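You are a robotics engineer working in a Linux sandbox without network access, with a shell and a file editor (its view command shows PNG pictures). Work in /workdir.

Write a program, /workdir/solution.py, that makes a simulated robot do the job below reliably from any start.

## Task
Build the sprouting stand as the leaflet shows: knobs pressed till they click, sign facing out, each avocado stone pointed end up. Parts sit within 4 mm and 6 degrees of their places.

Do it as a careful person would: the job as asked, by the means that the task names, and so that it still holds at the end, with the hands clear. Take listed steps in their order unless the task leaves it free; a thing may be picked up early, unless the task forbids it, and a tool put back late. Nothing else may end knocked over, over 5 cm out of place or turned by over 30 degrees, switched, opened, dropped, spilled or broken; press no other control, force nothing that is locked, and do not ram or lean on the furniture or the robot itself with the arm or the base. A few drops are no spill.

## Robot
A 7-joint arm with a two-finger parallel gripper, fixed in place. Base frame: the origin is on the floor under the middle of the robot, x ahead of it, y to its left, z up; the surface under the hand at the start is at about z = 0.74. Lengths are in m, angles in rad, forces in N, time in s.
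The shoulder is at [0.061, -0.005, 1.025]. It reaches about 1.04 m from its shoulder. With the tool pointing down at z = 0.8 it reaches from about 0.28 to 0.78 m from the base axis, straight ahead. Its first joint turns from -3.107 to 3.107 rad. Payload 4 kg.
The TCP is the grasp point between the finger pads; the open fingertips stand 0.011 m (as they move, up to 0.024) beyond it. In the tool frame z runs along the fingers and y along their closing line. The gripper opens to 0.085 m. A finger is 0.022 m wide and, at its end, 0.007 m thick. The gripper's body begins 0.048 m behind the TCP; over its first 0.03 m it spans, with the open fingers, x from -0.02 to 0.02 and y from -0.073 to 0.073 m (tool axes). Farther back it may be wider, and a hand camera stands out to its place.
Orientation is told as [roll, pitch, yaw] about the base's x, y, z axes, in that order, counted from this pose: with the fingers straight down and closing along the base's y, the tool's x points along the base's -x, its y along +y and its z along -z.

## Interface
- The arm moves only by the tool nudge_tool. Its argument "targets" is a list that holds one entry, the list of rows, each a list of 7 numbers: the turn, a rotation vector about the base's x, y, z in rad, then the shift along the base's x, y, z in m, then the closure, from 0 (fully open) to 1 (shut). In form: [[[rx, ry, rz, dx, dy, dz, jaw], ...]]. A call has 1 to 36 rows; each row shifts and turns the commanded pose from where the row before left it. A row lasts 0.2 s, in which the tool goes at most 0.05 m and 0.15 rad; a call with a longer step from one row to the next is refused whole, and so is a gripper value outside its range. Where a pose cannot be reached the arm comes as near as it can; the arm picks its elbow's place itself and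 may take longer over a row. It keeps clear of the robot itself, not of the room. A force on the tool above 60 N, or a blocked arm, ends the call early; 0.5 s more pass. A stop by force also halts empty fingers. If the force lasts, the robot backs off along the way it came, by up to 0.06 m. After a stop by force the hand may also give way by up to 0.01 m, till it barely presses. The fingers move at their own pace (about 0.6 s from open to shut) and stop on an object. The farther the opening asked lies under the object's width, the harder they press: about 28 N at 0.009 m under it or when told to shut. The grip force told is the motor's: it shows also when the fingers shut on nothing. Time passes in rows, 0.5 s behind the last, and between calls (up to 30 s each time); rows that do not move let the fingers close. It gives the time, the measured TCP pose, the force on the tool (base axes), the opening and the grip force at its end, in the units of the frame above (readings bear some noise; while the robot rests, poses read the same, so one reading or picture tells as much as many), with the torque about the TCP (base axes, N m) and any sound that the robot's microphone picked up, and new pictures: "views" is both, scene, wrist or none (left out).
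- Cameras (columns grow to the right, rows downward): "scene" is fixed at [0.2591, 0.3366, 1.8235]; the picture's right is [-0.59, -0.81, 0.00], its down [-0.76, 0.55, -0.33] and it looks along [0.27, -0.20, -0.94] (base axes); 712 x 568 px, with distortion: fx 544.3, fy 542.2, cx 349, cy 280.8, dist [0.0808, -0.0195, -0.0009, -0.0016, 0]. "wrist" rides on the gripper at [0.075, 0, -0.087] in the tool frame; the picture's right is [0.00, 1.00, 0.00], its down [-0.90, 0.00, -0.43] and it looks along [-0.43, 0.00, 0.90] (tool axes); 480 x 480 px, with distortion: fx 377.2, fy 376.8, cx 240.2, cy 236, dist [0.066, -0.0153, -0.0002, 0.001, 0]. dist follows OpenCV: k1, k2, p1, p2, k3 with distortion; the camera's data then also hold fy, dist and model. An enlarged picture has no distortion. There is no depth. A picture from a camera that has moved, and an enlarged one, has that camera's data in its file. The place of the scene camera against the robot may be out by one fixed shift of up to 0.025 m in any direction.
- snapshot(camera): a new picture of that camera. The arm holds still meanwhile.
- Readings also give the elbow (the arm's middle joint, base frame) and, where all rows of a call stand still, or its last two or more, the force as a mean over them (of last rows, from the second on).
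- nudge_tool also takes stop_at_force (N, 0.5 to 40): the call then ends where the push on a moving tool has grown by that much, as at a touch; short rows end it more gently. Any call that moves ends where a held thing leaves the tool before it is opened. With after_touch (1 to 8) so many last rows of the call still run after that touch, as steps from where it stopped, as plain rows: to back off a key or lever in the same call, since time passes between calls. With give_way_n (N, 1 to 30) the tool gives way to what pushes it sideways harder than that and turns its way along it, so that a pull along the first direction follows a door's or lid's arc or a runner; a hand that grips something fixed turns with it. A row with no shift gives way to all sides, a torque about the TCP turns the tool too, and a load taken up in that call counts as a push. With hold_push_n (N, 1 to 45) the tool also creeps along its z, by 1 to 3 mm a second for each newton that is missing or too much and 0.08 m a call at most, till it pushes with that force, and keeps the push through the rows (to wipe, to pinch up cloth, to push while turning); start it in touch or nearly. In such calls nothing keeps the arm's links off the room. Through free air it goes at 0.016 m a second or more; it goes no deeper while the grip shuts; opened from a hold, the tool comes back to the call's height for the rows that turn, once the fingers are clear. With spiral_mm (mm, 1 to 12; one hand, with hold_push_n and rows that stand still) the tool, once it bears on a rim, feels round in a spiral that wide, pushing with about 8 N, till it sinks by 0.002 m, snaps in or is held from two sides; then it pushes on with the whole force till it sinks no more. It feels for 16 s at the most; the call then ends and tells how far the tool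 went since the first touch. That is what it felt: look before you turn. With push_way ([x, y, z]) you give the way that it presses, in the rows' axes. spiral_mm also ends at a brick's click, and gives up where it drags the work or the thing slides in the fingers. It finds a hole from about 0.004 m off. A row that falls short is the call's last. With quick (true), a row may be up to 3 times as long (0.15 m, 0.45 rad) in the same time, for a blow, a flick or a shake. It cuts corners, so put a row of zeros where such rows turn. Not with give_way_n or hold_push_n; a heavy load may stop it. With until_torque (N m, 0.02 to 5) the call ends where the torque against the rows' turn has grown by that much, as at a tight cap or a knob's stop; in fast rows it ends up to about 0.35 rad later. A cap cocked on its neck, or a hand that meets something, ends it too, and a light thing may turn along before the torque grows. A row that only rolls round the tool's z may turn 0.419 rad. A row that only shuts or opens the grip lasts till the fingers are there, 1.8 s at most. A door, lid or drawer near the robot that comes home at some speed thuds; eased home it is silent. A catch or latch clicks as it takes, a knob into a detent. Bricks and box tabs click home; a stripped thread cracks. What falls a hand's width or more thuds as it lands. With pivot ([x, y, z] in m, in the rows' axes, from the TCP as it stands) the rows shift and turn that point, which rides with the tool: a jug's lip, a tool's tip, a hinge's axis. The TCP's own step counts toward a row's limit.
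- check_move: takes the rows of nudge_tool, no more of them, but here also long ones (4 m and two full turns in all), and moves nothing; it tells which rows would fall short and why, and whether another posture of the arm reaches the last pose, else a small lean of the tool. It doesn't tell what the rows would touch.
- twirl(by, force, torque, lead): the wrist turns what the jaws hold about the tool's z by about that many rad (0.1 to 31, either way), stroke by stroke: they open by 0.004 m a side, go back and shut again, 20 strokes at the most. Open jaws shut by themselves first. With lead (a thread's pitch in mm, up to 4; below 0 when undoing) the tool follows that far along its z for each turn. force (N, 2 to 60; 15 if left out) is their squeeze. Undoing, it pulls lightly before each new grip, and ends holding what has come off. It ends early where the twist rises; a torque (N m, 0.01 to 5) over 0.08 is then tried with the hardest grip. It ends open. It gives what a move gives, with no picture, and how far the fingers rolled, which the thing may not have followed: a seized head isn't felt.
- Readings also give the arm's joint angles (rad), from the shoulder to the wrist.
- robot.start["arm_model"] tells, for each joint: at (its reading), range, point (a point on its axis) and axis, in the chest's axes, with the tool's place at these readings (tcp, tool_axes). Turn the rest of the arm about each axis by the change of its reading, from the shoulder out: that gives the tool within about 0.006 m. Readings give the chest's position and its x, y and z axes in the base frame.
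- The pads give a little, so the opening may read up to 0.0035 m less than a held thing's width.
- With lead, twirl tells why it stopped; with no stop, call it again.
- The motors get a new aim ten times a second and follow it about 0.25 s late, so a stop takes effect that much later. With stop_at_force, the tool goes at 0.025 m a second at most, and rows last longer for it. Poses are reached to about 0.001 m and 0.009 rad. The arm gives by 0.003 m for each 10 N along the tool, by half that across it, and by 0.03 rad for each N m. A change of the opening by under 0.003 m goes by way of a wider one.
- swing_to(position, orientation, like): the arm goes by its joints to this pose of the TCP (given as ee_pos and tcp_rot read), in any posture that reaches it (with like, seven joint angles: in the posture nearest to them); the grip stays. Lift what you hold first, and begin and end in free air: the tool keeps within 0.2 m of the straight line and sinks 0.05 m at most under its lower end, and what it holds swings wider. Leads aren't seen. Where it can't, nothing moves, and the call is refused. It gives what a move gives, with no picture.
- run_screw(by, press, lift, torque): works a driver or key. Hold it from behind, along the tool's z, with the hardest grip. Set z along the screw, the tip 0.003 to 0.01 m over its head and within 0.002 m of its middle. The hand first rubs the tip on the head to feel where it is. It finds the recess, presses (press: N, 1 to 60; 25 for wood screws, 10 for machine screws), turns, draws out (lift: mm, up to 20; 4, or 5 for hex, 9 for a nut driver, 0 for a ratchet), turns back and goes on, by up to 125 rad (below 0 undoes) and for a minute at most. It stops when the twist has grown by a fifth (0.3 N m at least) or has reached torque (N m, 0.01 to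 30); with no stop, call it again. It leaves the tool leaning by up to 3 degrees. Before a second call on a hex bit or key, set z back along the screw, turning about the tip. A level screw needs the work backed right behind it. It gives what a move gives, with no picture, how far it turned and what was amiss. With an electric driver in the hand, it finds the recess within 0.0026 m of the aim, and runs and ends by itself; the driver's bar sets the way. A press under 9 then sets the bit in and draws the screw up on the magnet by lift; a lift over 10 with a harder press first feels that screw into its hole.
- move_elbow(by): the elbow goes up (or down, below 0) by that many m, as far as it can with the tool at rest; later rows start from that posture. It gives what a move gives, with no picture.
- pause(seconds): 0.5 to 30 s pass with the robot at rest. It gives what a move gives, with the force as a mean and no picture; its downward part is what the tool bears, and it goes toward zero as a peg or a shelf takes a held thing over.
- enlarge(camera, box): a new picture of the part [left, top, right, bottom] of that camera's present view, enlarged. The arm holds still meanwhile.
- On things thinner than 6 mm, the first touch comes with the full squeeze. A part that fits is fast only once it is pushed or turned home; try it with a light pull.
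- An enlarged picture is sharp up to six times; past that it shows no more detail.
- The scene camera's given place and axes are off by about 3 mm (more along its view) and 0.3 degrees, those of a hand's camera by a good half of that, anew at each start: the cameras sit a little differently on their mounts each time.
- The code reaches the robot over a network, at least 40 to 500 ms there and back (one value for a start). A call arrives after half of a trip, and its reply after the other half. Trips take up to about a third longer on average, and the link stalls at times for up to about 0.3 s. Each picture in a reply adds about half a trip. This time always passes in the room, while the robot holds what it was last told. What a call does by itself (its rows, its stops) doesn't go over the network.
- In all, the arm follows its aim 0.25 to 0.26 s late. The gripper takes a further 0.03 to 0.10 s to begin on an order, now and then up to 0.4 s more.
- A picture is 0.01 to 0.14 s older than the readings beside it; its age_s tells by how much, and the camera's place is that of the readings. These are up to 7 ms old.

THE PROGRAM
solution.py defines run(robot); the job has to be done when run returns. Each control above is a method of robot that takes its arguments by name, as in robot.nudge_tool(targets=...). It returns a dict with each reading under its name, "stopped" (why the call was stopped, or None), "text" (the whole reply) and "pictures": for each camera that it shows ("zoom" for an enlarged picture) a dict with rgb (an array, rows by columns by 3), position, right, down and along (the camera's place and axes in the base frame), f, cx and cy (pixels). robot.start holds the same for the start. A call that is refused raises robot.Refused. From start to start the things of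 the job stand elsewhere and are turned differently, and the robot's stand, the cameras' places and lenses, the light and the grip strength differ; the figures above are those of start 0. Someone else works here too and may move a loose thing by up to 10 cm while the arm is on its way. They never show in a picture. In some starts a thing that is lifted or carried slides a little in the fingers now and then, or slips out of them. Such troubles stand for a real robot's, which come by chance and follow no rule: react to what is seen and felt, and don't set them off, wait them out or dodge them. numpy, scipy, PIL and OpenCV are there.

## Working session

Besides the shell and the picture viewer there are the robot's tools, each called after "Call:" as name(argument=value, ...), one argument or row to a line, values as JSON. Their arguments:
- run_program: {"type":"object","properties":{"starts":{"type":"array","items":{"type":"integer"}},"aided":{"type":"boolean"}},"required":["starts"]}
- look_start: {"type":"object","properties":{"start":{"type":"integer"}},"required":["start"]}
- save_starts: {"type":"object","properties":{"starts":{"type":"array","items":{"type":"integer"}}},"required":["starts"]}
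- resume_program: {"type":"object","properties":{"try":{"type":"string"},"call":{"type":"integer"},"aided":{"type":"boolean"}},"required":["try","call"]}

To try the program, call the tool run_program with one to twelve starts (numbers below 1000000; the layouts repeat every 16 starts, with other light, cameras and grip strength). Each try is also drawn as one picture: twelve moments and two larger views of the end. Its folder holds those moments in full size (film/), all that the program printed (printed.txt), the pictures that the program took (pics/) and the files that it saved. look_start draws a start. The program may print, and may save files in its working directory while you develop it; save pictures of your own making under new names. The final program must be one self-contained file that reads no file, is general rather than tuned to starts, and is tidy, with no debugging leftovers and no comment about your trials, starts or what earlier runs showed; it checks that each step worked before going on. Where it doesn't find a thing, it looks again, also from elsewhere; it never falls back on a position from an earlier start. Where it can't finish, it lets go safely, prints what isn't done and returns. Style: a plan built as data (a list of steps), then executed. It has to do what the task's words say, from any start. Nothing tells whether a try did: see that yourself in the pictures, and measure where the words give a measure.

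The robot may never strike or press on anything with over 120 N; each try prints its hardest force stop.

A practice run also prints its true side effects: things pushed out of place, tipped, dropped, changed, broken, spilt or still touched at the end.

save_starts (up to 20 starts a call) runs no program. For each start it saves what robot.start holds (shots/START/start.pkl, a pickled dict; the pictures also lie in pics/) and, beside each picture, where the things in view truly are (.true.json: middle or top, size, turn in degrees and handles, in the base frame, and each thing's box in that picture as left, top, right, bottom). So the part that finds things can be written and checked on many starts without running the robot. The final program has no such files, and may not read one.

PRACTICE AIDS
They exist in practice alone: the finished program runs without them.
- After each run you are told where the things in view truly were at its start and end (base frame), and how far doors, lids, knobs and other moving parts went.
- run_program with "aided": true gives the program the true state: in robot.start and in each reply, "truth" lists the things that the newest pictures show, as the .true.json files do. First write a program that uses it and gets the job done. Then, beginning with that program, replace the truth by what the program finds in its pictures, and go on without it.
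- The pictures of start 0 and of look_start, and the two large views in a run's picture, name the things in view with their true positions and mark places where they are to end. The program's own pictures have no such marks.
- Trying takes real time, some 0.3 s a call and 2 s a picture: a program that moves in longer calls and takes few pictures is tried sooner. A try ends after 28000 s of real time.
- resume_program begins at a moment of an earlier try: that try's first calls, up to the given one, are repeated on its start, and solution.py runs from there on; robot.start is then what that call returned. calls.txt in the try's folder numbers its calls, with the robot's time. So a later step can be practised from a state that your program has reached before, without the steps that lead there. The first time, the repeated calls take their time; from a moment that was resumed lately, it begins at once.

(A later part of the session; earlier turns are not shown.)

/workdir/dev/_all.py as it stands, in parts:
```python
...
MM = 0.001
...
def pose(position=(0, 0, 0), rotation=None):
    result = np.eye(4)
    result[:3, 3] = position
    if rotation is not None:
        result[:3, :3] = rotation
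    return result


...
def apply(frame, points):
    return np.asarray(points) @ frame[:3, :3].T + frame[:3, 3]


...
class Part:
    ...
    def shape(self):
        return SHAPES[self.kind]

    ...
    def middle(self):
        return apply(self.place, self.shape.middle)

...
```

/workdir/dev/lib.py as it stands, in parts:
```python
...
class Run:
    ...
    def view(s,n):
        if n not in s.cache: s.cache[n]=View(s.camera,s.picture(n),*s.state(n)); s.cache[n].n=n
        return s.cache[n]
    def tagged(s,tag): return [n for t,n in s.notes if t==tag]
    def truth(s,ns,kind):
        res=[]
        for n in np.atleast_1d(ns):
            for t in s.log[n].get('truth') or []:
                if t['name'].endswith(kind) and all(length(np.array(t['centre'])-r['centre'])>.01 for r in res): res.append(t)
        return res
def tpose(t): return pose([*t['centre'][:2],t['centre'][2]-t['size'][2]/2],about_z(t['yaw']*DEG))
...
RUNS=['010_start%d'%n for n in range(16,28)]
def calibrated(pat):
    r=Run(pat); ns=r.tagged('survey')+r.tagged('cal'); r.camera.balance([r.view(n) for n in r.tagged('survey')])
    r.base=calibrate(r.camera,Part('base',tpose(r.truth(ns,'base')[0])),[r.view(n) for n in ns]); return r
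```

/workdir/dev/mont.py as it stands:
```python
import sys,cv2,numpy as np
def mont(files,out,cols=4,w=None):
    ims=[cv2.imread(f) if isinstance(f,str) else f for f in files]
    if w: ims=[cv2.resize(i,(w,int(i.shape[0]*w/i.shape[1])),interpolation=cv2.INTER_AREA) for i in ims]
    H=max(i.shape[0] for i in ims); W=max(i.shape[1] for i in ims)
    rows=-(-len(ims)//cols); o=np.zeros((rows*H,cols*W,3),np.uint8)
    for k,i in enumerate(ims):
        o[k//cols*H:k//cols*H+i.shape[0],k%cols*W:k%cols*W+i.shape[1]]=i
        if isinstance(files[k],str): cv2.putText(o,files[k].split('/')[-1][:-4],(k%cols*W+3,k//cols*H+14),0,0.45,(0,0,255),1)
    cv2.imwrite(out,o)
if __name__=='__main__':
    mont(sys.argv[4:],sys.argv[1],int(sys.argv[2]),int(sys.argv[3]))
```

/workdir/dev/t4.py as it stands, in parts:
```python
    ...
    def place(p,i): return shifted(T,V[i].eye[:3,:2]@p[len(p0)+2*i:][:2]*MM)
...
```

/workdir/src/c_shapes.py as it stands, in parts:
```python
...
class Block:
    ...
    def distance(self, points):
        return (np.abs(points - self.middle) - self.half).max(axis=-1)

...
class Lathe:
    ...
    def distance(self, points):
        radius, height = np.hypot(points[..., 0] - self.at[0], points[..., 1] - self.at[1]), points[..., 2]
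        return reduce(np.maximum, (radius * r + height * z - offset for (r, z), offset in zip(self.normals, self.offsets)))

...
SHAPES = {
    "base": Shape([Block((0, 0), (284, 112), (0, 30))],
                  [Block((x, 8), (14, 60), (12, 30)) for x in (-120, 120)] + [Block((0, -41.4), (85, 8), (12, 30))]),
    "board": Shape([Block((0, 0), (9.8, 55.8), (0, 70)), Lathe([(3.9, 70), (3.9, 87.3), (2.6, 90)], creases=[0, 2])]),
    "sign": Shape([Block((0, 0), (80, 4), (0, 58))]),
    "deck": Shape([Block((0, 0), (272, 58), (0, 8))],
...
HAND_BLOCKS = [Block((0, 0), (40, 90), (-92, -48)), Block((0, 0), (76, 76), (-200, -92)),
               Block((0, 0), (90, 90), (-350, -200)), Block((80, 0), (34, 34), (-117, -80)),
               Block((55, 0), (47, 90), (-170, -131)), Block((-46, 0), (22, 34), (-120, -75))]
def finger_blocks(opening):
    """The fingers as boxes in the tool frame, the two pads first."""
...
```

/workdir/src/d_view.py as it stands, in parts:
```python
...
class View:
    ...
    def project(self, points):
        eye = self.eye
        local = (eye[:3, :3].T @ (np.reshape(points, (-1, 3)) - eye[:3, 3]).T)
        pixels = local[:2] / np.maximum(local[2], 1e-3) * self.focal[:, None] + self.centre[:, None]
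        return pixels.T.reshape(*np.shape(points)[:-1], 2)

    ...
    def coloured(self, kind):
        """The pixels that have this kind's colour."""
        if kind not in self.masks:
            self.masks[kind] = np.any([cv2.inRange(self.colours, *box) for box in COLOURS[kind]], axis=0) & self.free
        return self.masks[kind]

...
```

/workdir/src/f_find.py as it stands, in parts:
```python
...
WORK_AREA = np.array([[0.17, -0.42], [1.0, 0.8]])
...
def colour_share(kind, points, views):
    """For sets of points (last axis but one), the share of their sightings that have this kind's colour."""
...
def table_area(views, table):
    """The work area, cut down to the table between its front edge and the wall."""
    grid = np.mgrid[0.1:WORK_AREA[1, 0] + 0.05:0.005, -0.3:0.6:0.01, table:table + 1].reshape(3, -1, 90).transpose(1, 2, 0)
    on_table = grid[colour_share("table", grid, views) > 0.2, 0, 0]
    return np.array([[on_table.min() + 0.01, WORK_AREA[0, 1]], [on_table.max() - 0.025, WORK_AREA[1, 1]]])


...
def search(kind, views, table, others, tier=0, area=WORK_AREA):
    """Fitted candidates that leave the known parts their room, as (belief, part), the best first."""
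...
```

```bash
cd /workdir && cat > src/g_world.py <<'EOF'


# ---------------------------------------------------------------- the room

CELL = 5 * MM
FIXTURE_HEIGHT = 14 * MM


def surface(blocks, spacing):
    """Points on the faces of these boxes."""
    points = []
    for block in blocks:
        axes = [np.linspace(-1, 1, 2 + int(2 * half / spacing)) for half in block.half]
        grid = np.stack(np.meshgrid(*axes), axis=-1).reshape(-1, 3)
        points.append(block.middle + block.half * grid[np.abs(grid).max(axis=1) == 1])
    return np.vstack(points)


@lru_cache(None)
def hand_points(opening):
    fingers = finger_blocks(opening)
    return np.vstack([surface(fingers[:4], 6 * MM), surface(fingers[4:], 13 * MM), surface(HAND_BLOCKS, 20 * MM)])


def disc(radius):
    size = 2 * int(round(radius / CELL)) + 1
    return cv2.getStructuringElement(cv2.MORPH_ELLIPSE, (size, size))


class World:
    """The parts that are known, and a height map of all else that stands on the table."""

    def __init__(self):
        self.table, self.area, self.parts = 0.74, WORK_AREA, []
        self.grid = np.stack(np.meshgrid(*(np.arange(*ends, CELL) for ends in WORK_AREA.T), indexing="ij"), axis=-1)
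        self.clutter = np.zeros(self.grid.shape[:2], np.float32)
        self.gaps = np.ones((*self.clutter.shape, 1))

    def of(self, kind):
        return [part for part in self.parts if part.kind == kind]

    def but(self, *parts):
        return [part for part in self.parts if part not in parts]

    def cells(self, points):
        indices = np.clip((points[..., :2] - WORK_AREA[0]) / CELL + 0.5, 0, np.array(self.clutter.shape) - 1)
        return indices[..., 0].astype(int), indices[..., 1].astype(int)

    def at_height(self, height):
        return np.dstack([self.grid, np.full(self.clutter.shape, self.table + height)])

    def heights(self, parts):
        heights = np.zeros_like(self.clutter)
        for part in parts:
            points = apply(part.place, np.vstack([part.shape.hull, part.shape.skin]))
            np.maximum.at(heights, self.cells(points), points[:, 2] - self.table)
        return heights

    def map_clutter(self, views):
        """Carves away all room through which a picture shows the bare table; the rest is parts or clutter."""
        bare = [cv2.erode(view.coloured("table").astype(np.uint8), np.ones((5, 5))) > 0 for view in views]
        standing = self.grid[..., 0] > self.area[0, 0] + 0.015
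        heights = np.zeros_like(self.clutter)
        for height in np.arange(CELL, 0.3, CELL):
            points = self.at_height(height - CELL / 2)[standing]
            standing[standing] = ~np.any([m[v.cells(v.project(points))] for m, v in zip(bare, views)], axis=0)
            heights[standing] = height
        tan = cv2.dilate(np.uint8(colour_share("rack", self.at_height(0.012)[:, :, None], views) > 0.45), disc(0.01))
        tan = ndimage.binary_closing(tan, disc(0.02)) & (cv2.dilate(heights, disc(0.02)) < 0.2)
        heights[tan] = np.minimum(heights[tan], FIXTURE_HEIGHT)
        explained = cv2.dilate(self.heights(self.parts), disc(0.01)) > 0
        heights[explained] = 0
        labels, count = ndimage.label(heights > 0)
        apart = ndimage.distance_transform_edt(~explained) * CELL
        slivers = np.r_[False, ndimage.maximum(apart, labels, np.arange(1, count + 1)) < 0.012][labels]
        self.clutter = heights * ~slivers
        room = np.arange(0, 0.36, CELL) >= self.clutter[..., None] + np.where(self.clutter > 0, 1e-4, 0)[..., None]
        self.gaps = (ndimage.distance_transform_edt(room) - ndimage.distance_transform_edt(~room) + ~room) * CELL

    def skyline(self, margin, *ignored):
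        """The height that keeps this margin over all that stands on the table."""
        return self.table + margin + cv2.dilate(np.maximum(self.clutter, self.heights(self.but(*ignored))), disc(margin))

    def crowding(self, points, way_out, ignored):
        """The cost of having these points of the hand there and of getting them there; infinite if they hit."""
        if points[:, 2].min() < self.table:
            return np.inf
        voxels = (points - [*WORK_AREA[0], self.table]) / CELL
        gap = ndimage.map_coordinates(self.gaps, voxels.T, order=1, mode="nearest").min()
        cost = 1.5 * max(0.0, 1 - gap / 0.018) ** 2
        for part in self.but(ignored):
            near = points[(np.linalg.norm(points[:, :2] - part.middle[:2], axis=1) < part.shape.radius + 0.012)
                          & (points[:, 2] < apply(part.place, part.shape.hull)[:, 2].max() + 0.012)]
            if len(near):
                aside = part.distance(near + np.array([0, 0.008, 0.02, 0.04])[:, None, None] * way_out).min()
                cost += np.inf if aside < 0 else max(0.0, 1 - aside / 0.008) ** 2
        return cost

    def free_spots(self, near, ignored):
        """A few places on the table with room to set a part down."""
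        empty = np.maximum(self.clutter, self.heights(self.but(ignored))) == 0
        room = ndimage.distance_transform_edt(empty & (self.grid[..., 0] > self.area[0, 0])) * CELL
        merit = (np.minimum(room, 0.11) - 0.06 * np.linalg.norm(self.grid - near[:2], axis=-1)
                 - 0.5 * np.maximum(np.abs(np.linalg.norm(self.grid, axis=-1) - 0.58) - 0.05, 0)
                 - (room < min(ignored.shape.radius + 0.01, 0.07)))
        spots = []
        for _ in range(3):
            spots.append(np.r_[self.grid[np.unravel_index(merit.argmax(), merit.shape)], self.table])
            merit[np.linalg.norm(self.grid - spots[-1][:2], axis=-1) < 0.1] -= 0.5
        return spots
EOF
sed -i 's/^WORK_AREA = .*/WORK_AREA = np.array([[0.15, -0.42], [1.02, 0.82]])/' src/f_find.py
sed -i '/^RACK_SLOTS/d' src/c_shapes.py
cd dev; cat >> lib.py <<'EOF'
def true_world(r,clutter=True):
    ns=r.tagged('survey'); V=[r.view(n) for n in ns]; w=World(); w.table=r.base.place[2,3]; w.area=table_area(V,w.table)
    w.parts=[r.base]+[Part(k,tpose(t)) for k in SHAPES if k not in('base','rack') for t in r.truth([0]+ns,k)]
    b=min(w.of('board'),key=lambda p:p.middle[0]); T=b.place@pose([-.0017,0,-.005]); w.parts.append(Part('rack',T))
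    d=w.of('deck')[0]; d.place=search('deck',V,w.table,[],0,np.array([d.middle[:2]-.02,d.middle[:2]+.02]))[0][1].place
    if clutter: w.map_clutter(V+[r.view(n) for n in r.tagged('cal')])
    return w
def show_map(w,s=2):
    c=cv2.applyColorMap((np.sqrt(w.clutter/.3).clip(0,1)*255).astype(np.uint8),cv2.COLORMAP_JET); c[w.clutter==0]=40; c[w.heights(w.parts)>0]=255
    return cv2.resize(c[::-1,::-1],None,fx=s,fy=s,interpolation=0)
EOF
cat > t10.py <<'EOF'
from lib import *
ims=[]
for p in RUNS[:9]:
    w=true_world(calibrated(p)); ims.append(show_map(w))
mont(ims,'../pics/m1.png',3)
EOF
export OMP_NUM_THREADS=1 OPENBLAS_NUM_THREADS=1; rm -f ../pics/m1.png; time python3 t10.py
```

```text
real	1m13.549s
user	1m4.791s
sys	0m9.584s
```

View /workdir/pics/m1.png

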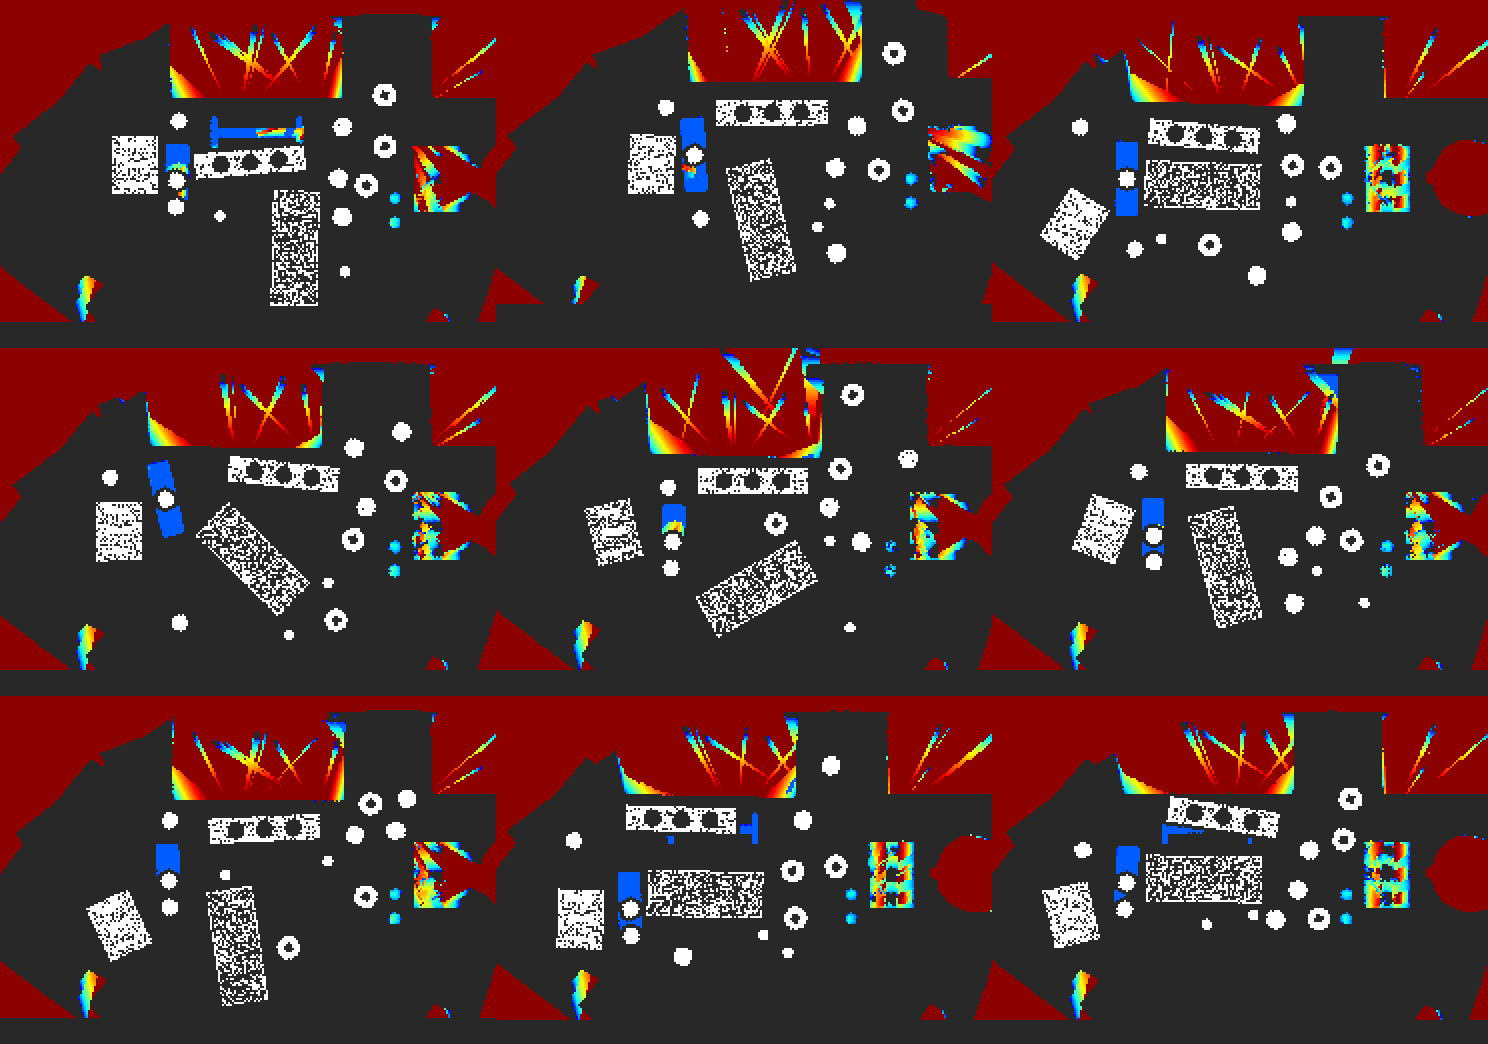

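```bash
cd /workdir; ls; ls src dev; wc -l src/*.py; cat src/a_base.py src/b_arm.py
```

```text
dev
pics
runs
shots
solution.py
src
start0
tools_dump.py
dev:
_all.py
cal0.py
calls.py
e1.py
e2.py
e3.py
e4.py
held.py
lib.py
mont.py
moves.py
q1.py
q2.py
q3.py
q4.py
spy.py
t1.py
t10.py
t2.py
t3.py
t4.py
t5.py
t6.py
t7.py
t8.py
t9.py
x0.py

src:
a_base.py
b_arm.py
c_shapes.py
d_view.py
e_fit.py
f_find.py
g_world.py
  104 src/a_base.py
  144 src/b_arm.py
  151 src/c_shapes.py
  125 src/d_view.py
  133 src/e_fit.py
  138 src/f_find.py
  110 src/g_world.py
  905 total
"""Builds the sprouting stand of the leaflet: end boards, sign, deck, knobs, beakers, collars, stones.

Poses are 4 x 4 matrices in the robot's base frame, lengths in m. A part's own frame has its origin in
the middle of its underside and z pointing up as the part sits in the finished stand.
"""
from dataclasses import dataclass, field
from functools import cached_property, lru_cache, reduce
from itertools import product

import cv2
import numpy as np
from scipy import ndimage
from scipy.linalg import block_diag
from scipy.spatial.transform import Rotation

MM = 0.001
DEG = np.pi / 180
UP = np.array([0.0, 0.0, 1.0])
FINGERS_DOWN = np.diag([-1.0, 1.0, -1.0])


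class Trouble(Exception):
    """A step did not go as it should."""


class Dropped(Trouble):
    """The held part has left the fingers."""


# ---------------------------------------------------------------- poses

def turn(vector):
    return cv2.Rodrigues(np.asarray(vector, float))[0]


def turn_of(matrix):
    return Rotation.from_matrix(matrix[:3, :3]).as_rotvec()


def about_z(angle):
    return turn([0, 0, angle])


def about_y(angle):
    return turn([0, angle, 0])


def pose(position=(0, 0, 0), rotation=None):
    result = np.eye(4)
    result[:3, 3] = position
    if rotation is not None:
        result[:3, :3] = rotation
    return result


def inverse(frame):
    return pose(-frame[:3, :3].T @ frame[:3, 3], frame[:3, :3].T)


def apply(frame, points):
    return np.asarray(points) @ frame[:3, :3].T + frame[:3, 3]


def shifted(frame, shift):
    return pose(frame[:3, 3] + shift, frame[:3, :3])


def raised(frame, height):
    return shifted(frame, UP * height)


def unit(vectors):
    vectors = np.asarray(vectors, float)
    return vectors / np.maximum(np.linalg.norm(vectors, axis=-1, keepdims=True), 1e-12)


def length(vector):
    return float(np.linalg.norm(vector))


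def wrap(angle):
    return (angle + np.pi) % (2 * np.pi) - np.pi


def heading(frame):
    return np.arctan2(frame[1, 0], frame[0, 0])


def angle_between(a, b):
    return float(np.arccos(np.clip(unit(a) @ unit(b), -1, 1)))


def aligning(a, b):
    """The smallest rotation that takes direction a to direction b."""
    axis = np.cross(a, b)
    if length(axis) < 1e-9:
        return np.eye(3) if np.dot(a, b) > 0 else turn(np.pi * unit(np.cross(a, [0.6, 0.8, 0.1])))
    return turn(unit(axis) * angle_between(a, b))


def tool_axes(yaw, lean=0.0):
    """Fingers down, leaning about their closing line (above 0: camera on the upper side)."""
    return about_z(yaw) @ about_y(lean) @ FINGERS_DOWN


# ---------------------------------------------------------------- arm

FULL_OPENING = 0.0852
PAD_HALF_WIDTH = 0.011


def fingertip(opening):
    """How far the fingertips stand beyond the TCP at this opening."""
    return 0.011 + 0.93 * (np.sqrt(0.0572 ** 2 - (opening / 2 - 0.005) ** 2) - 0.0431)


class Arm:
    """Motion, readings and the elbow-up kinematics that the planning relies on."""

    def __init__(self, robot):
        self.robot = robot
        model = robot.start["arm_model"]
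        joints = np.array(model["point"])
        self.shoulder = joints[1] + robot.start["chest position"]
        self.upper_arm = length(joints[3] - joints[1])
        self.forearm = length(joints[5] - joints[3])
        self.hand_length = length(np.array(model["tcp"]) - joints[5])
        self.jaw = 0.0
        self.holding = None
        self.read(robot.start)
        self.aim = self.tool.copy()

    def read(self, reply):
        self.reply = reply
        self.tool = pose(reply["ee_pos"], Rotation.from_euler("xyz", reply["tcp_rot"]).as_matrix() @ FINGERS_DOWN)
        self.force = np.array(reply["wrist_force"])
        self.opening = reply["grip_width"]
        self.joints = np.array(reply["joint angles"])
        return reply

    def wrist(self, tool):
        return tool[:3, 3] - self.hand_length * tool[:3, 2]

    def posture(self, tool):
        """Joint angles for this pose with the elbow straight up, or None out of reach."""
        reach = self.wrist(tool) - self.shoulder
        a, b, d = self.upper_arm, self.forearm, length(reach)
        bend = (d * d - a * a - b * b) / (2 * a * b)
        if abs(bend) >= 1:
            return None
        q1, q4 = np.arctan2(reach[1], reach[0]), np.arccos(bend)
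        q2 = np.arccos(reach[2] / d) - np.arctan2(b * np.sin(q4), a + b * np.cos(q4))
        m = (about_z(q1) @ about_y(q2 + q4)).T @ tool[:3, :3] @ about_z(np.pi)
        return np.array([q1, q2, 0.0, q4, -np.arctan2(m[1, 2], m[0, 2]),
                         np.arccos(np.clip(m[2, 2], -1, 1)), -np.arctan2(m[2, 1], -m[2, 0])])

    def strain(self, tool):
        """0 for an easy pose, growing toward the joints' ends and the straight wrist, infinite beyond."""
        q = self.posture(tool)
        if q is None:
            return np.inf
        room = np.array([(q[3] - 0.25) / 0.3, (2.47 - q[3]) / 0.25, (q[5] - 0.2) / 0.4, (1.99 - q[5]) / 0.2,
                         (1.9 - abs(q[4])) / 0.8, (2.85 - abs(q[6])) / 0.8])
        return np.inf if room.min() < 0 else float(np.sum(np.clip(1 - room, 0, 1) ** 2))

    def rows_through(self, poses, step):
        rows, last = [], self.aim
        for goal in poses:
            shift, spin = goal[:3, 3] - last[:3, 3], turn_of(goal[:3, :3] @ last[:3, :3].T)
            count = max(1, int(np.ceil(max(length(shift) / step, length(spin) / min(0.14, 4 * step)))))
            rows += [[*(spin / count).tolist(), *(shift / count).tolist(), self.jaw]] * count
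            last = goal
        return rows

    def rest_rows(self, count):
        return [[0.0] * 6 + [self.jaw]] * count

    def send(self, rows, **options):
        """One call; returns why it ended early, or None."""
        reply = self.read(self.robot.nudge_tool(targets=[rows], **options))
        if reply["stopped"] or "out of reach" in reply["text"]:
            self.aim = self.tool.copy()
        if self.holding and self.opening < self.holding:
            self.holding = None
            raise Dropped("the part left the fingers")
        return reply["stopped"] or ("out of reach" if "out of reach" in reply["text"] else None)

    def move(self, *poses, step=0.04, rest=0, **options):
        """Straight moves through the poses; returns why they ended early, or None."""
        rows = self.rows_through(poses, step) + self.rest_rows(rest)
        self.aim = poses[-1].copy()
        for first in range(0, len(rows), 36):
            stopped = self.send(rows[first:first + 36], **options)
            if stopped:
                return stopped
        return None

    def go(self, *poses, **options):
        stopped = self.move(*poses, **options)
        if stopped:
            raise Trouble(f"a move ended early ({stopped})")

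    def trim(self, goal, tolerance=0.5 * MM):
        """Works off the landing error that the readings show."""
        for _ in range(4):
            miss, twist = goal[:3, 3] - self.tool[:3, 3], turn_of(goal[:3, :3] @ self.tool[:3, :3].T)
            if length(miss * [1, 1, 0.5]) < tolerance and length(twist) < 0.007:
                break
            self.send([[*(twist * (length(twist) > 0.007)).tolist(), *(0.8 * miss).tolist(), self.jaw]]
                      + self.rest_rows(2))
        self.aim = goal.copy()

    def set_opening(self, opening, rest=1):
        self.jaw = float(np.clip(1 - opening / FULL_OPENING, 0, 1))
        return self.send(self.rest_rows(1 + rest))

    def pause(self):
        self.read(self.robot.pause(seconds=0.5))
        return self.force

    def swing(self, goal):
        angles = Rotation.from_matrix(goal[:3, :3] @ FINGERS_DOWN).as_euler("xyz")
        self.read(self.robot.swing_to(position=goal[:3, 3].tolist(), orientation=angles.tolist(),
                                      like=self.posture(goal).tolist()))
        self.aim = self.tool.copy()

    def sweep(self, start, end):
        """Poses from start to end: the wrist goes round the shoulder, and the last joint stays in its range."""
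        ends = [self.wrist(tool) - self.shoulder for tool in (start, end)]
        radii = [np.hypot(w[0], w[1]) for w in ends]
        bearings = [np.arctan2(w[1], w[0]) for w in ends]
        leans = [turn_of(aligning(-UP, tool[:3, 2])) for tool in (start, end)]
        yaws = [b + wrap(heading(turn(-lean) @ tool[:3, :3]) - b)
                for b, lean, tool in zip(bearings, leans, (start, end))]
        leans = [about_z(-yaw) @ lean for yaw, lean in zip(yaws, leans)]
        count = 1 + int(max(length(end[:3, 3] - start[:3, 3]) / 0.035, abs(yaws[1] - yaws[0]) / 0.12,
                            length(leans[1] - leans[0]) / 0.1))
        poses = []
        for share in np.arange(1, count + 1) / count:
            def mix(pair):
                return pair[0] + share * (pair[1] - pair[0])
            axes = about_z(mix(yaws)) @ turn(mix(leans)) @ np.diag([1.0, -1.0, -1.0])
            wrist = self.shoulder + [mix(radii) * np.cos(mix(bearings)), mix(radii) * np.sin(mix(bearings)), 0]
            position = wrist + self.hand_length * axes[:, 2]
            position[2] = mix([start[2, 3], end[2, 3]])
            poses.append(pose(position, axes))
        return poses
```

```bash
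cd /workdir; cat src/c_shapes.py src/d_view.py
```

```text
# ---------------------------------------------------------------- shapes

class Block:
    """A box, given in mm by its middle (x, y), its size (x, y) and the heights of its underside and top."""

    def __init__(self, at, size, heights):
        self.middle = np.array([*at, np.mean(heights)]) * MM
        self.half = np.array([*size, heights[1] - heights[0]]) * MM / 2

    def distance(self, points):
        return (np.abs(points - self.middle) - self.half).max(axis=-1)

    def corners(self):
        return self.middle + self.half * np.array(list(product((-1, 1), repeat=3)))

    def edges(self, eye, spacing):
        points, tangents = [], []
        for axis, along in enumerate(np.eye(3)):
            count = int(round(2 * self.half[axis] / spacing))
            steps = np.outer((np.arange(count) + 0.5) / max(count, 1), along) * 2 * self.half[axis]
            for corner in self.corners():
                if corner[axis] < self.middle[axis]:
                    points.append(corner + steps)
                    tangents.append(np.tile(along, (count, 1)))
        return np.vstack(points), np.vstack(tangents)


class Lathe:
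    """A convex turned body, given in mm by its (radius, height) outline from the bottom up."""

    def __init__(self, outline, at=(0, 0), creases=None):
        self.outline = np.array(outline, float) * MM
        self.at = np.array([*at, 0.0]) * MM
        self.creases = self.outline if creases is None else self.outline[list(creases)]
        sides = np.diff(self.outline, axis=0)
        self.normals = np.vstack([[0, -1], unit(sides[:, ::-1] * [1, -1]), [0, 1]])
        self.offsets = np.sum(self.normals * np.vstack([self.outline[:1], self.outline]), axis=1)
        self.arc = np.r_[0, np.cumsum(np.linalg.norm(sides, axis=1))]

    def distance(self, points):
        radius, height = np.hypot(points[..., 0] - self.at[0], points[..., 1] - self.at[1]), points[..., 2]
        return reduce(np.maximum, (radius * r + height * z - offset for (r, z), offset in zip(self.normals, self.offsets)))

    def corners(self):
        return np.vstack([self.ring(r, z, np.arange(12) * np.pi / 6) for r, z in self.outline])

    def ring(self, radius, height, angles):
        return self.at + np.stack([radius * np.cos(angles), radius * np.sin(angles), height + 0 * angles], axis=-1)

    def edges(self, eye, spacing):
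        """The creases, and the silhouette as it is seen from the eye."""
        points, tangents = [], []
        for radius, height in self.creases:
            angles = np.linspace(0, 2 * np.pi, max(6, int(2 * np.pi * radius / spacing)), endpoint=False)
            points.append(self.ring(radius, height, angles))
            tangents.append(np.stack([-np.sin(angles), np.cos(angles), 0 * angles], axis=-1))
        eye = eye - self.at
        arc = np.arange(0.05 * MM, self.arc[-1], 0.1 * MM)
        radius, height = (np.interp(arc, self.arc, values) for values in self.outline.T)
        slope = np.unwrap(np.arctan2(self.normals[1:-1, 1], self.normals[1:-1, 0]))
        slope = np.interp(arc, (self.arc[1:] + self.arc[:-1]) / 2, slope)
        facing = (radius - np.tan(slope) * (eye[2] - height)) / max(np.hypot(eye[0], eye[1]), 1e-6)
        on = np.abs(facing) < 1
        for side in (-1, 1) if on.sum() > 2 else ():
            angles = np.arctan2(eye[1], eye[0]) + side * np.arccos(facing[on])
            curve = self.ring(radius[on], height[on], angles)
            normal = np.stack([np.cos(angles), np.sin(angles), np.tan(slope[on])], axis=-1)
            sight = unit(curve - self.at - eye)
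            way = np.r_[0, np.cumsum(np.linalg.norm(np.cross(np.diff(curve, axis=0), sight[1:]), axis=1))]
            picks = np.unique(np.searchsorted(way, np.arange(min(spacing, way[-1]) / 2, way[-1], spacing)))
            points.append(curve[picks])
            tangents.append(unit(np.cross(normal[picks], sight[picks])))
        return np.vstack(points or [np.zeros((0, 3))]), np.vstack(tangents or [np.zeros((0, 3))])


class Shape:
    """Bodies less hollows."""

    def __init__(self, bodies, hollows=(), clear=False):
        self.bodies, self.hollows, self.clear = bodies, hollows, clear
        self.hull = np.vstack([body.corners() for body in bodies])
        low, high = self.hull.min(axis=0), self.hull.max(axis=0)
        self.middle, self.size = (low + high) / 2, high - low
        self.radius = np.linalg.norm(self.hull - self.middle, axis=1).max()
        self.round = all(isinstance(body, Lathe) for body in bodies)
        step = min(np.prod(self.size) ** (1 / 3) / 14, 3 * MM)
        axes = [np.linspace(a + 0.2 * MM, b - 0.2 * MM, max(3, int((b - a) / step))) for a, b in zip(low, high)]
        grid = np.stack(np.meshgrid(*axes), axis=-1).reshape(-1, 3)
        depth = self.distance(grid)
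        order = np.random.default_rng(0).permutation(len(grid))
        self.inside = grid[order][depth[order] < -min(2.5 * MM, self.size.min() / 5)][:60]
        self.skin = grid[order][(depth[order] < 0) & (depth[order] > -0.7 * step)][:900]

    def distance(self, points):
        result = reduce(np.minimum, (body.distance(points) for body in self.bodies))
        return reduce(np.maximum, (0.02 * MM - hollow.distance(points) for hollow in self.hollows), result)

    def hides(self, points, eye):
        """Which of the points have this shape on their line of sight (all in the shape's own frame)."""
        sight = unit(eye - points) + 1e-9
        ends = (self.middle + np.array([[[-0.5]], [[0.5]]]) * self.size - points) / sight
        enter, leave = np.maximum(ends.min(axis=0).max(axis=1), 0), ends.max(axis=0).min(axis=1)
        hidden = (leave > enter) & (not self.clear)
        steps = enter[hidden, None] + (leave - enter)[hidden, None] * np.linspace(0.14, 0.98, 12) ** 2
        rays = points[hidden, None] + sight[hidden, None] * steps[..., None]
        hidden[hidden] = (self.distance(rays) < -0.04 * MM).any(axis=1)
        return hidden

    def edges(self, eye, spacing):
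        """Points and tangents of the edges that the eye sees (all in the shape's own frame)."""
        pieces = [solid.edges(eye, spacing) for solid in (*self.bodies, *self.hollows)]
        points, tangents = (np.vstack(arrays) for arrays in zip(*pieces))
        seen = ~self.hides(points, eye) & (self.distance(points) < 0.1 * MM)
        return points[seen], tangents[seen]


SHAPES = {
    "base": Shape([Block((0, 0), (284, 112), (0, 30))],
                  [Block((x, 8), (14, 60), (12, 30)) for x in (-120, 120)] + [Block((0, -41.4), (85, 8), (12, 30))]),
    "board": Shape([Block((0, 0), (9.8, 55.8), (0, 70)), Lathe([(3.9, 70), (3.9, 87.3), (2.6, 90)], creases=[0, 2])]),
    "sign": Shape([Block((0, 0), (80, 4), (0, 58))]),
    "deck": Shape([Block((0, 0), (272, 58), (0, 8))],
                  [Lathe([(4.8, 0), (4.8, 8)], (x, 0)) for x in (-120, 120)]
                  + [Lathe([(23.1, 0), (23.1, 8)], (x, 0)) for x in (-72, 0, 72)]),
    "knob": Shape([Lathe([(9.2, 0), (10.6, 7), (11, 15), (8, 21)], creases=[0, 3])]),
    "beaker": Shape([Lathe([(20, 0), (22, 4.4), (22, 92)], creases=[0, 2])], clear=True),
    "collar": Shape([Lathe([(18.8, 0), (18.8, 8.2)]), Lathe([(26.4, 8.2), (27, 20)])],
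                    [Lathe([(12.45, 0), (12.45, 8)], creases=[0]), Lathe([(12.45, 8), (23.4, 20)])]),
    "stone": Shape([Lathe([(5, 0), (8.6, 1.2), (12.9, 4), (16.2, 8), (18.3, 13), (19, 18), (18.5, 23), (16.9, 28),
                           (14.5, 33), (11.1, 38), (7, 42), (3.3, 44.8), (0.8, 46)], creases=[])]),
    "rack": Shape([Block((0, 0), (143, 110), (0, 17))]),
}


HAND_BLOCKS = [Block((0, 0), (40, 90), (-92, -48)), Block((0, 0), (76, 76), (-200, -92)),
               Block((0, 0), (90, 90), (-350, -200)), Block((80, 0), (34, 34), (-117, -80)),
               Block((55, 0), (47, 90), (-170, -131)), Block((-46, 0), (22, 34), (-120, -75))]


def finger_blocks(opening):
    """The fingers as boxes in the tool frame, the two pads first."""
    half, tip = opening / 2 / MM, fingertip(opening) / MM
    sizes = [(half + 3.5, (22, 7), (tip - 38, tip)), (half + 10.3, (16, 6.5), (tip - 38, tip - 5)),
             (half + 12, (28, 24), (tip - 46, tip - 36)), (half + 16, (28, 32), (tip - 55, tip - 43))]
    for share in (0.17, 0.5, 0.83):
        height = tip - 48 - share * (27 + tip)
        sizes += [(half + 26 + share * (36 - half), (28, 16), (height - 8, height + 8)),
                  (half + 10 + share * (5 - half), (38, 14), (height - 11, height + 4))]
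    return [Block((0, side * y), size, heights) for y, size, heights in sizes for side in (-1, 1)]


# ---------------------------------------------------------------- pictures

FAINT = 0.006
TAN = ((0.07, 0.13, -1.2), (0.28, 0.50, 0.6))
COLOURS = {  # boxes of least and greatest log(red / green), log(green / blue) and log brightness, against the table's
    "table": [((-0.03, -0.03, -0.6), (0.03, 0.035, 0.3))],
    "base": [((0.18, 0.15, -1.2), (0.38, 0.48, 0.35))],
    "board": [TAN],
    "rack": [TAN],
    "sign": [((-0.15, -0.15, -5.0), (0.25, 0.45, -0.85))],
    "deck": [((-0.40, 0.15, -1.2), (-0.08, 0.70, 0.6))],
    "knob": [((0.38, -0.10, -2.0), (1.60, 0.26, 0.3))],
    "beaker": [((-0.04, -0.04, -0.5), (0.04, 0.045, 0.25))],
    "collar": [((0.02, 0.03, -0.35), (0.10, 0.18, 0.8)), ((-0.08, -0.16, 0.14), (0.10, 0.18, 0.8))],
    "stone": [((0.31, 0.26, -1.5), (0.60, 0.60, 0.0))],
}


class Camera:
    """The wrist camera: its place on the tool, and the colour of the table as a reference."""

    def __init__(self):
        self.mount = pose([0.075, 0, -0.0874], about_y(-np.arcsin(0.4313)) @ about_z(np.pi / 2))
        self.grey = None

    def balance(self, views):
        """Takes the commonest hue of these pictures for that of the table."""
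        hues = np.vstack([view.logs[view.free][::7, :2] for view in views])
        self.grey = np.median(hues, axis=0)
        for spread in (0.1, 0.05, 0.03, 0.02):
            self.grey = np.median(hues[np.abs(hues - self.grey).max(axis=1) < spread], axis=0)


class View:
    """One wrist picture, free of distortion, with the tool's pose and the pixels that the hand leaves free."""

    def __init__(self, camera, picture, tool, opening):
        self.camera, self.tool = camera, tool.copy()
        self.focal = np.array([picture["f"], picture.get("fy", picture["f"])])
        self.centre = np.array([picture["cx"], picture["cy"]])
        rows, columns = picture["rgb"].shape[:2]
        lens = np.array([[self.focal[0], 0, self.centre[0]], [0, self.focal[1], self.centre[1]], [0, 0, 1]])
        x, y = cv2.initUndistortRectifyMap(lens, np.array(picture.get("dist", np.zeros(5))), None, lens,
                                           (columns, rows), cv2.CV_32FC1)
        self.rgb = cv2.remap(picture["rgb"].astype(np.float32), x, y, cv2.INTER_CUBIC, borderMode=cv2.BORDER_REPLICATE)
        covered = ((x < 1) | (y < 1) | (x > columns - 2) | (y > rows - 2)).astype(np.uint8)
        covered[[0, -1]] = covered[:, [0, -1]] = 1
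        for block in finger_blocks(opening):
            local = apply(inverse(camera.mount), block.corners())
            pixels = local[:, :2] / np.maximum(local[:, 2:], 0.01) * self.focal + self.centre
            cv2.fillConvexPoly(covered, cv2.convexHull(np.round(pixels).astype(np.int32)), 1)
        self.free = ndimage.distance_transform_edt(covered == 0) > 0.01 * self.focal[0]
        self.masks = {}

    @property
    def eye(self):
        return self.tool @ self.camera.mount

    def project(self, points):
        eye = self.eye
        local = (eye[:3, :3].T @ (np.reshape(points, (-1, 3)) - eye[:3, 3]).T)
        pixels = local[:2] / np.maximum(local[2], 1e-3) * self.focal[:, None] + self.centre[:, None]
        return pixels.T.reshape(*np.shape(points)[:-1], 2)

    def cells(self, pixels):
        """Row and column of these pixels; those outside the picture fall on its rim, which is never free."""
        rows, columns = self.free.shape
        return (np.clip(pixels[..., 1] + 0.5, 0, rows - 1).astype(np.intp),
                np.clip(pixels[..., 0] + 0.5, 0, columns - 1).astype(np.intp))

    def shows(self, points):
        return self.free[self.cells(self.project(points))]

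    def pixel_size(self, point):
        return length(point - self.eye[:3, 3]) / self.focal[0]

    def contrast(self, pixels, normals, offsets):
        """The relative change of colour per pixel across edges, at these offsets along their normals."""
        steps = np.r_[offsets[0] - 0.5 * np.arange(4, 0, -1), offsets, offsets[-1] + 0.5 * np.arange(1, 5)]
        profile = 0
        for along in (-1.5, 0, 1.5):
            spots = (pixels + along * normals[:, ::-1] * [1, -1])[:, None] + steps[:, None] * normals[:, None]
            profile = profile + cv2.remap(self.rgb, spots.astype(np.float32), None, cv2.INTER_CUBIC,
                                          borderMode=cv2.BORDER_REPLICATE) / 3
        slope = 2 * ndimage.gaussian_filter1d(profile, 1.3, axis=1, order=1)[:, 4:-4]
        return np.linalg.norm(slope, axis=2) / (np.linalg.norm(profile, axis=2).mean(axis=1, keepdims=True) + 60)

    @cached_property
    def logs(self):
        red, green, blue = np.log(cv2.GaussianBlur(self.rgb, (0, 0), 1).clip(0) + 6).transpose(2, 0, 1)
        return np.stack([red - green, green - blue, green], axis=-1)

    @cached_property
    def colours(self):
        colours = self.logs - np.r_[self.camera.grey, 0].astype(np.float32)
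        table = self.free & (np.abs(colours[..., :2]).max(axis=2) < 0.03)
        colours[..., 2] -= np.median(colours[..., 2][table if table.mean() > 0.03 else self.free])
        return colours

    def coloured(self, kind):
        """The pixels that have this kind's colour."""
        if kind not in self.masks:
            self.masks[kind] = np.any([cv2.inRange(self.colours, *box) for box in COLOURS[kind]], axis=0) & self.free
        return self.masks[kind]

    @cached_property
    def edge_maps(self):
        """For eight directions of the normal, how clearly an edge lies within two pixels, above the clutter."""
        smooth = cv2.GaussianBlur(self.rgb, (0, 0), 0.8)
        across, down = (cv2.Sobel(smooth, -1, *order) / 8 for order in ((1, 0), (0, 1)))
        level = np.linalg.norm(cv2.GaussianBlur(self.rgb, (0, 0), 2), axis=2) + 60
        maps = []
        for angle in np.arange(8) * np.pi / 8:
            c, s = np.cos(angle), np.sin(angle)
            line = cv2.line(np.zeros((7, 7), np.float32), (round(3 - 3 * s), round(3 + 3 * c)),
                            (round(3 + 3 * s), round(3 - 3 * c)), 1)
            normal, tangent = (np.linalg.norm(cv2.filter2D(np.float32(a) * across + np.float32(b) * down, -1,
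                                                           line / line.sum()), axis=2) for a, b in ((c, s), (-s, c)))
            contrast = np.maximum(normal - 1.5 * tangent, 0) / level
            near = cv2.dilate(contrast ** 2 / (contrast ** 2 + FAINT ** 2), np.ones((3, 3)))
            near = cv2.GaussianBlur(near, (0, 0), 1)
            maps.append((near - 0.8 * cv2.blur(near, (25, 25))) * self.free)
        return np.stack(maps).astype(np.float16)
```

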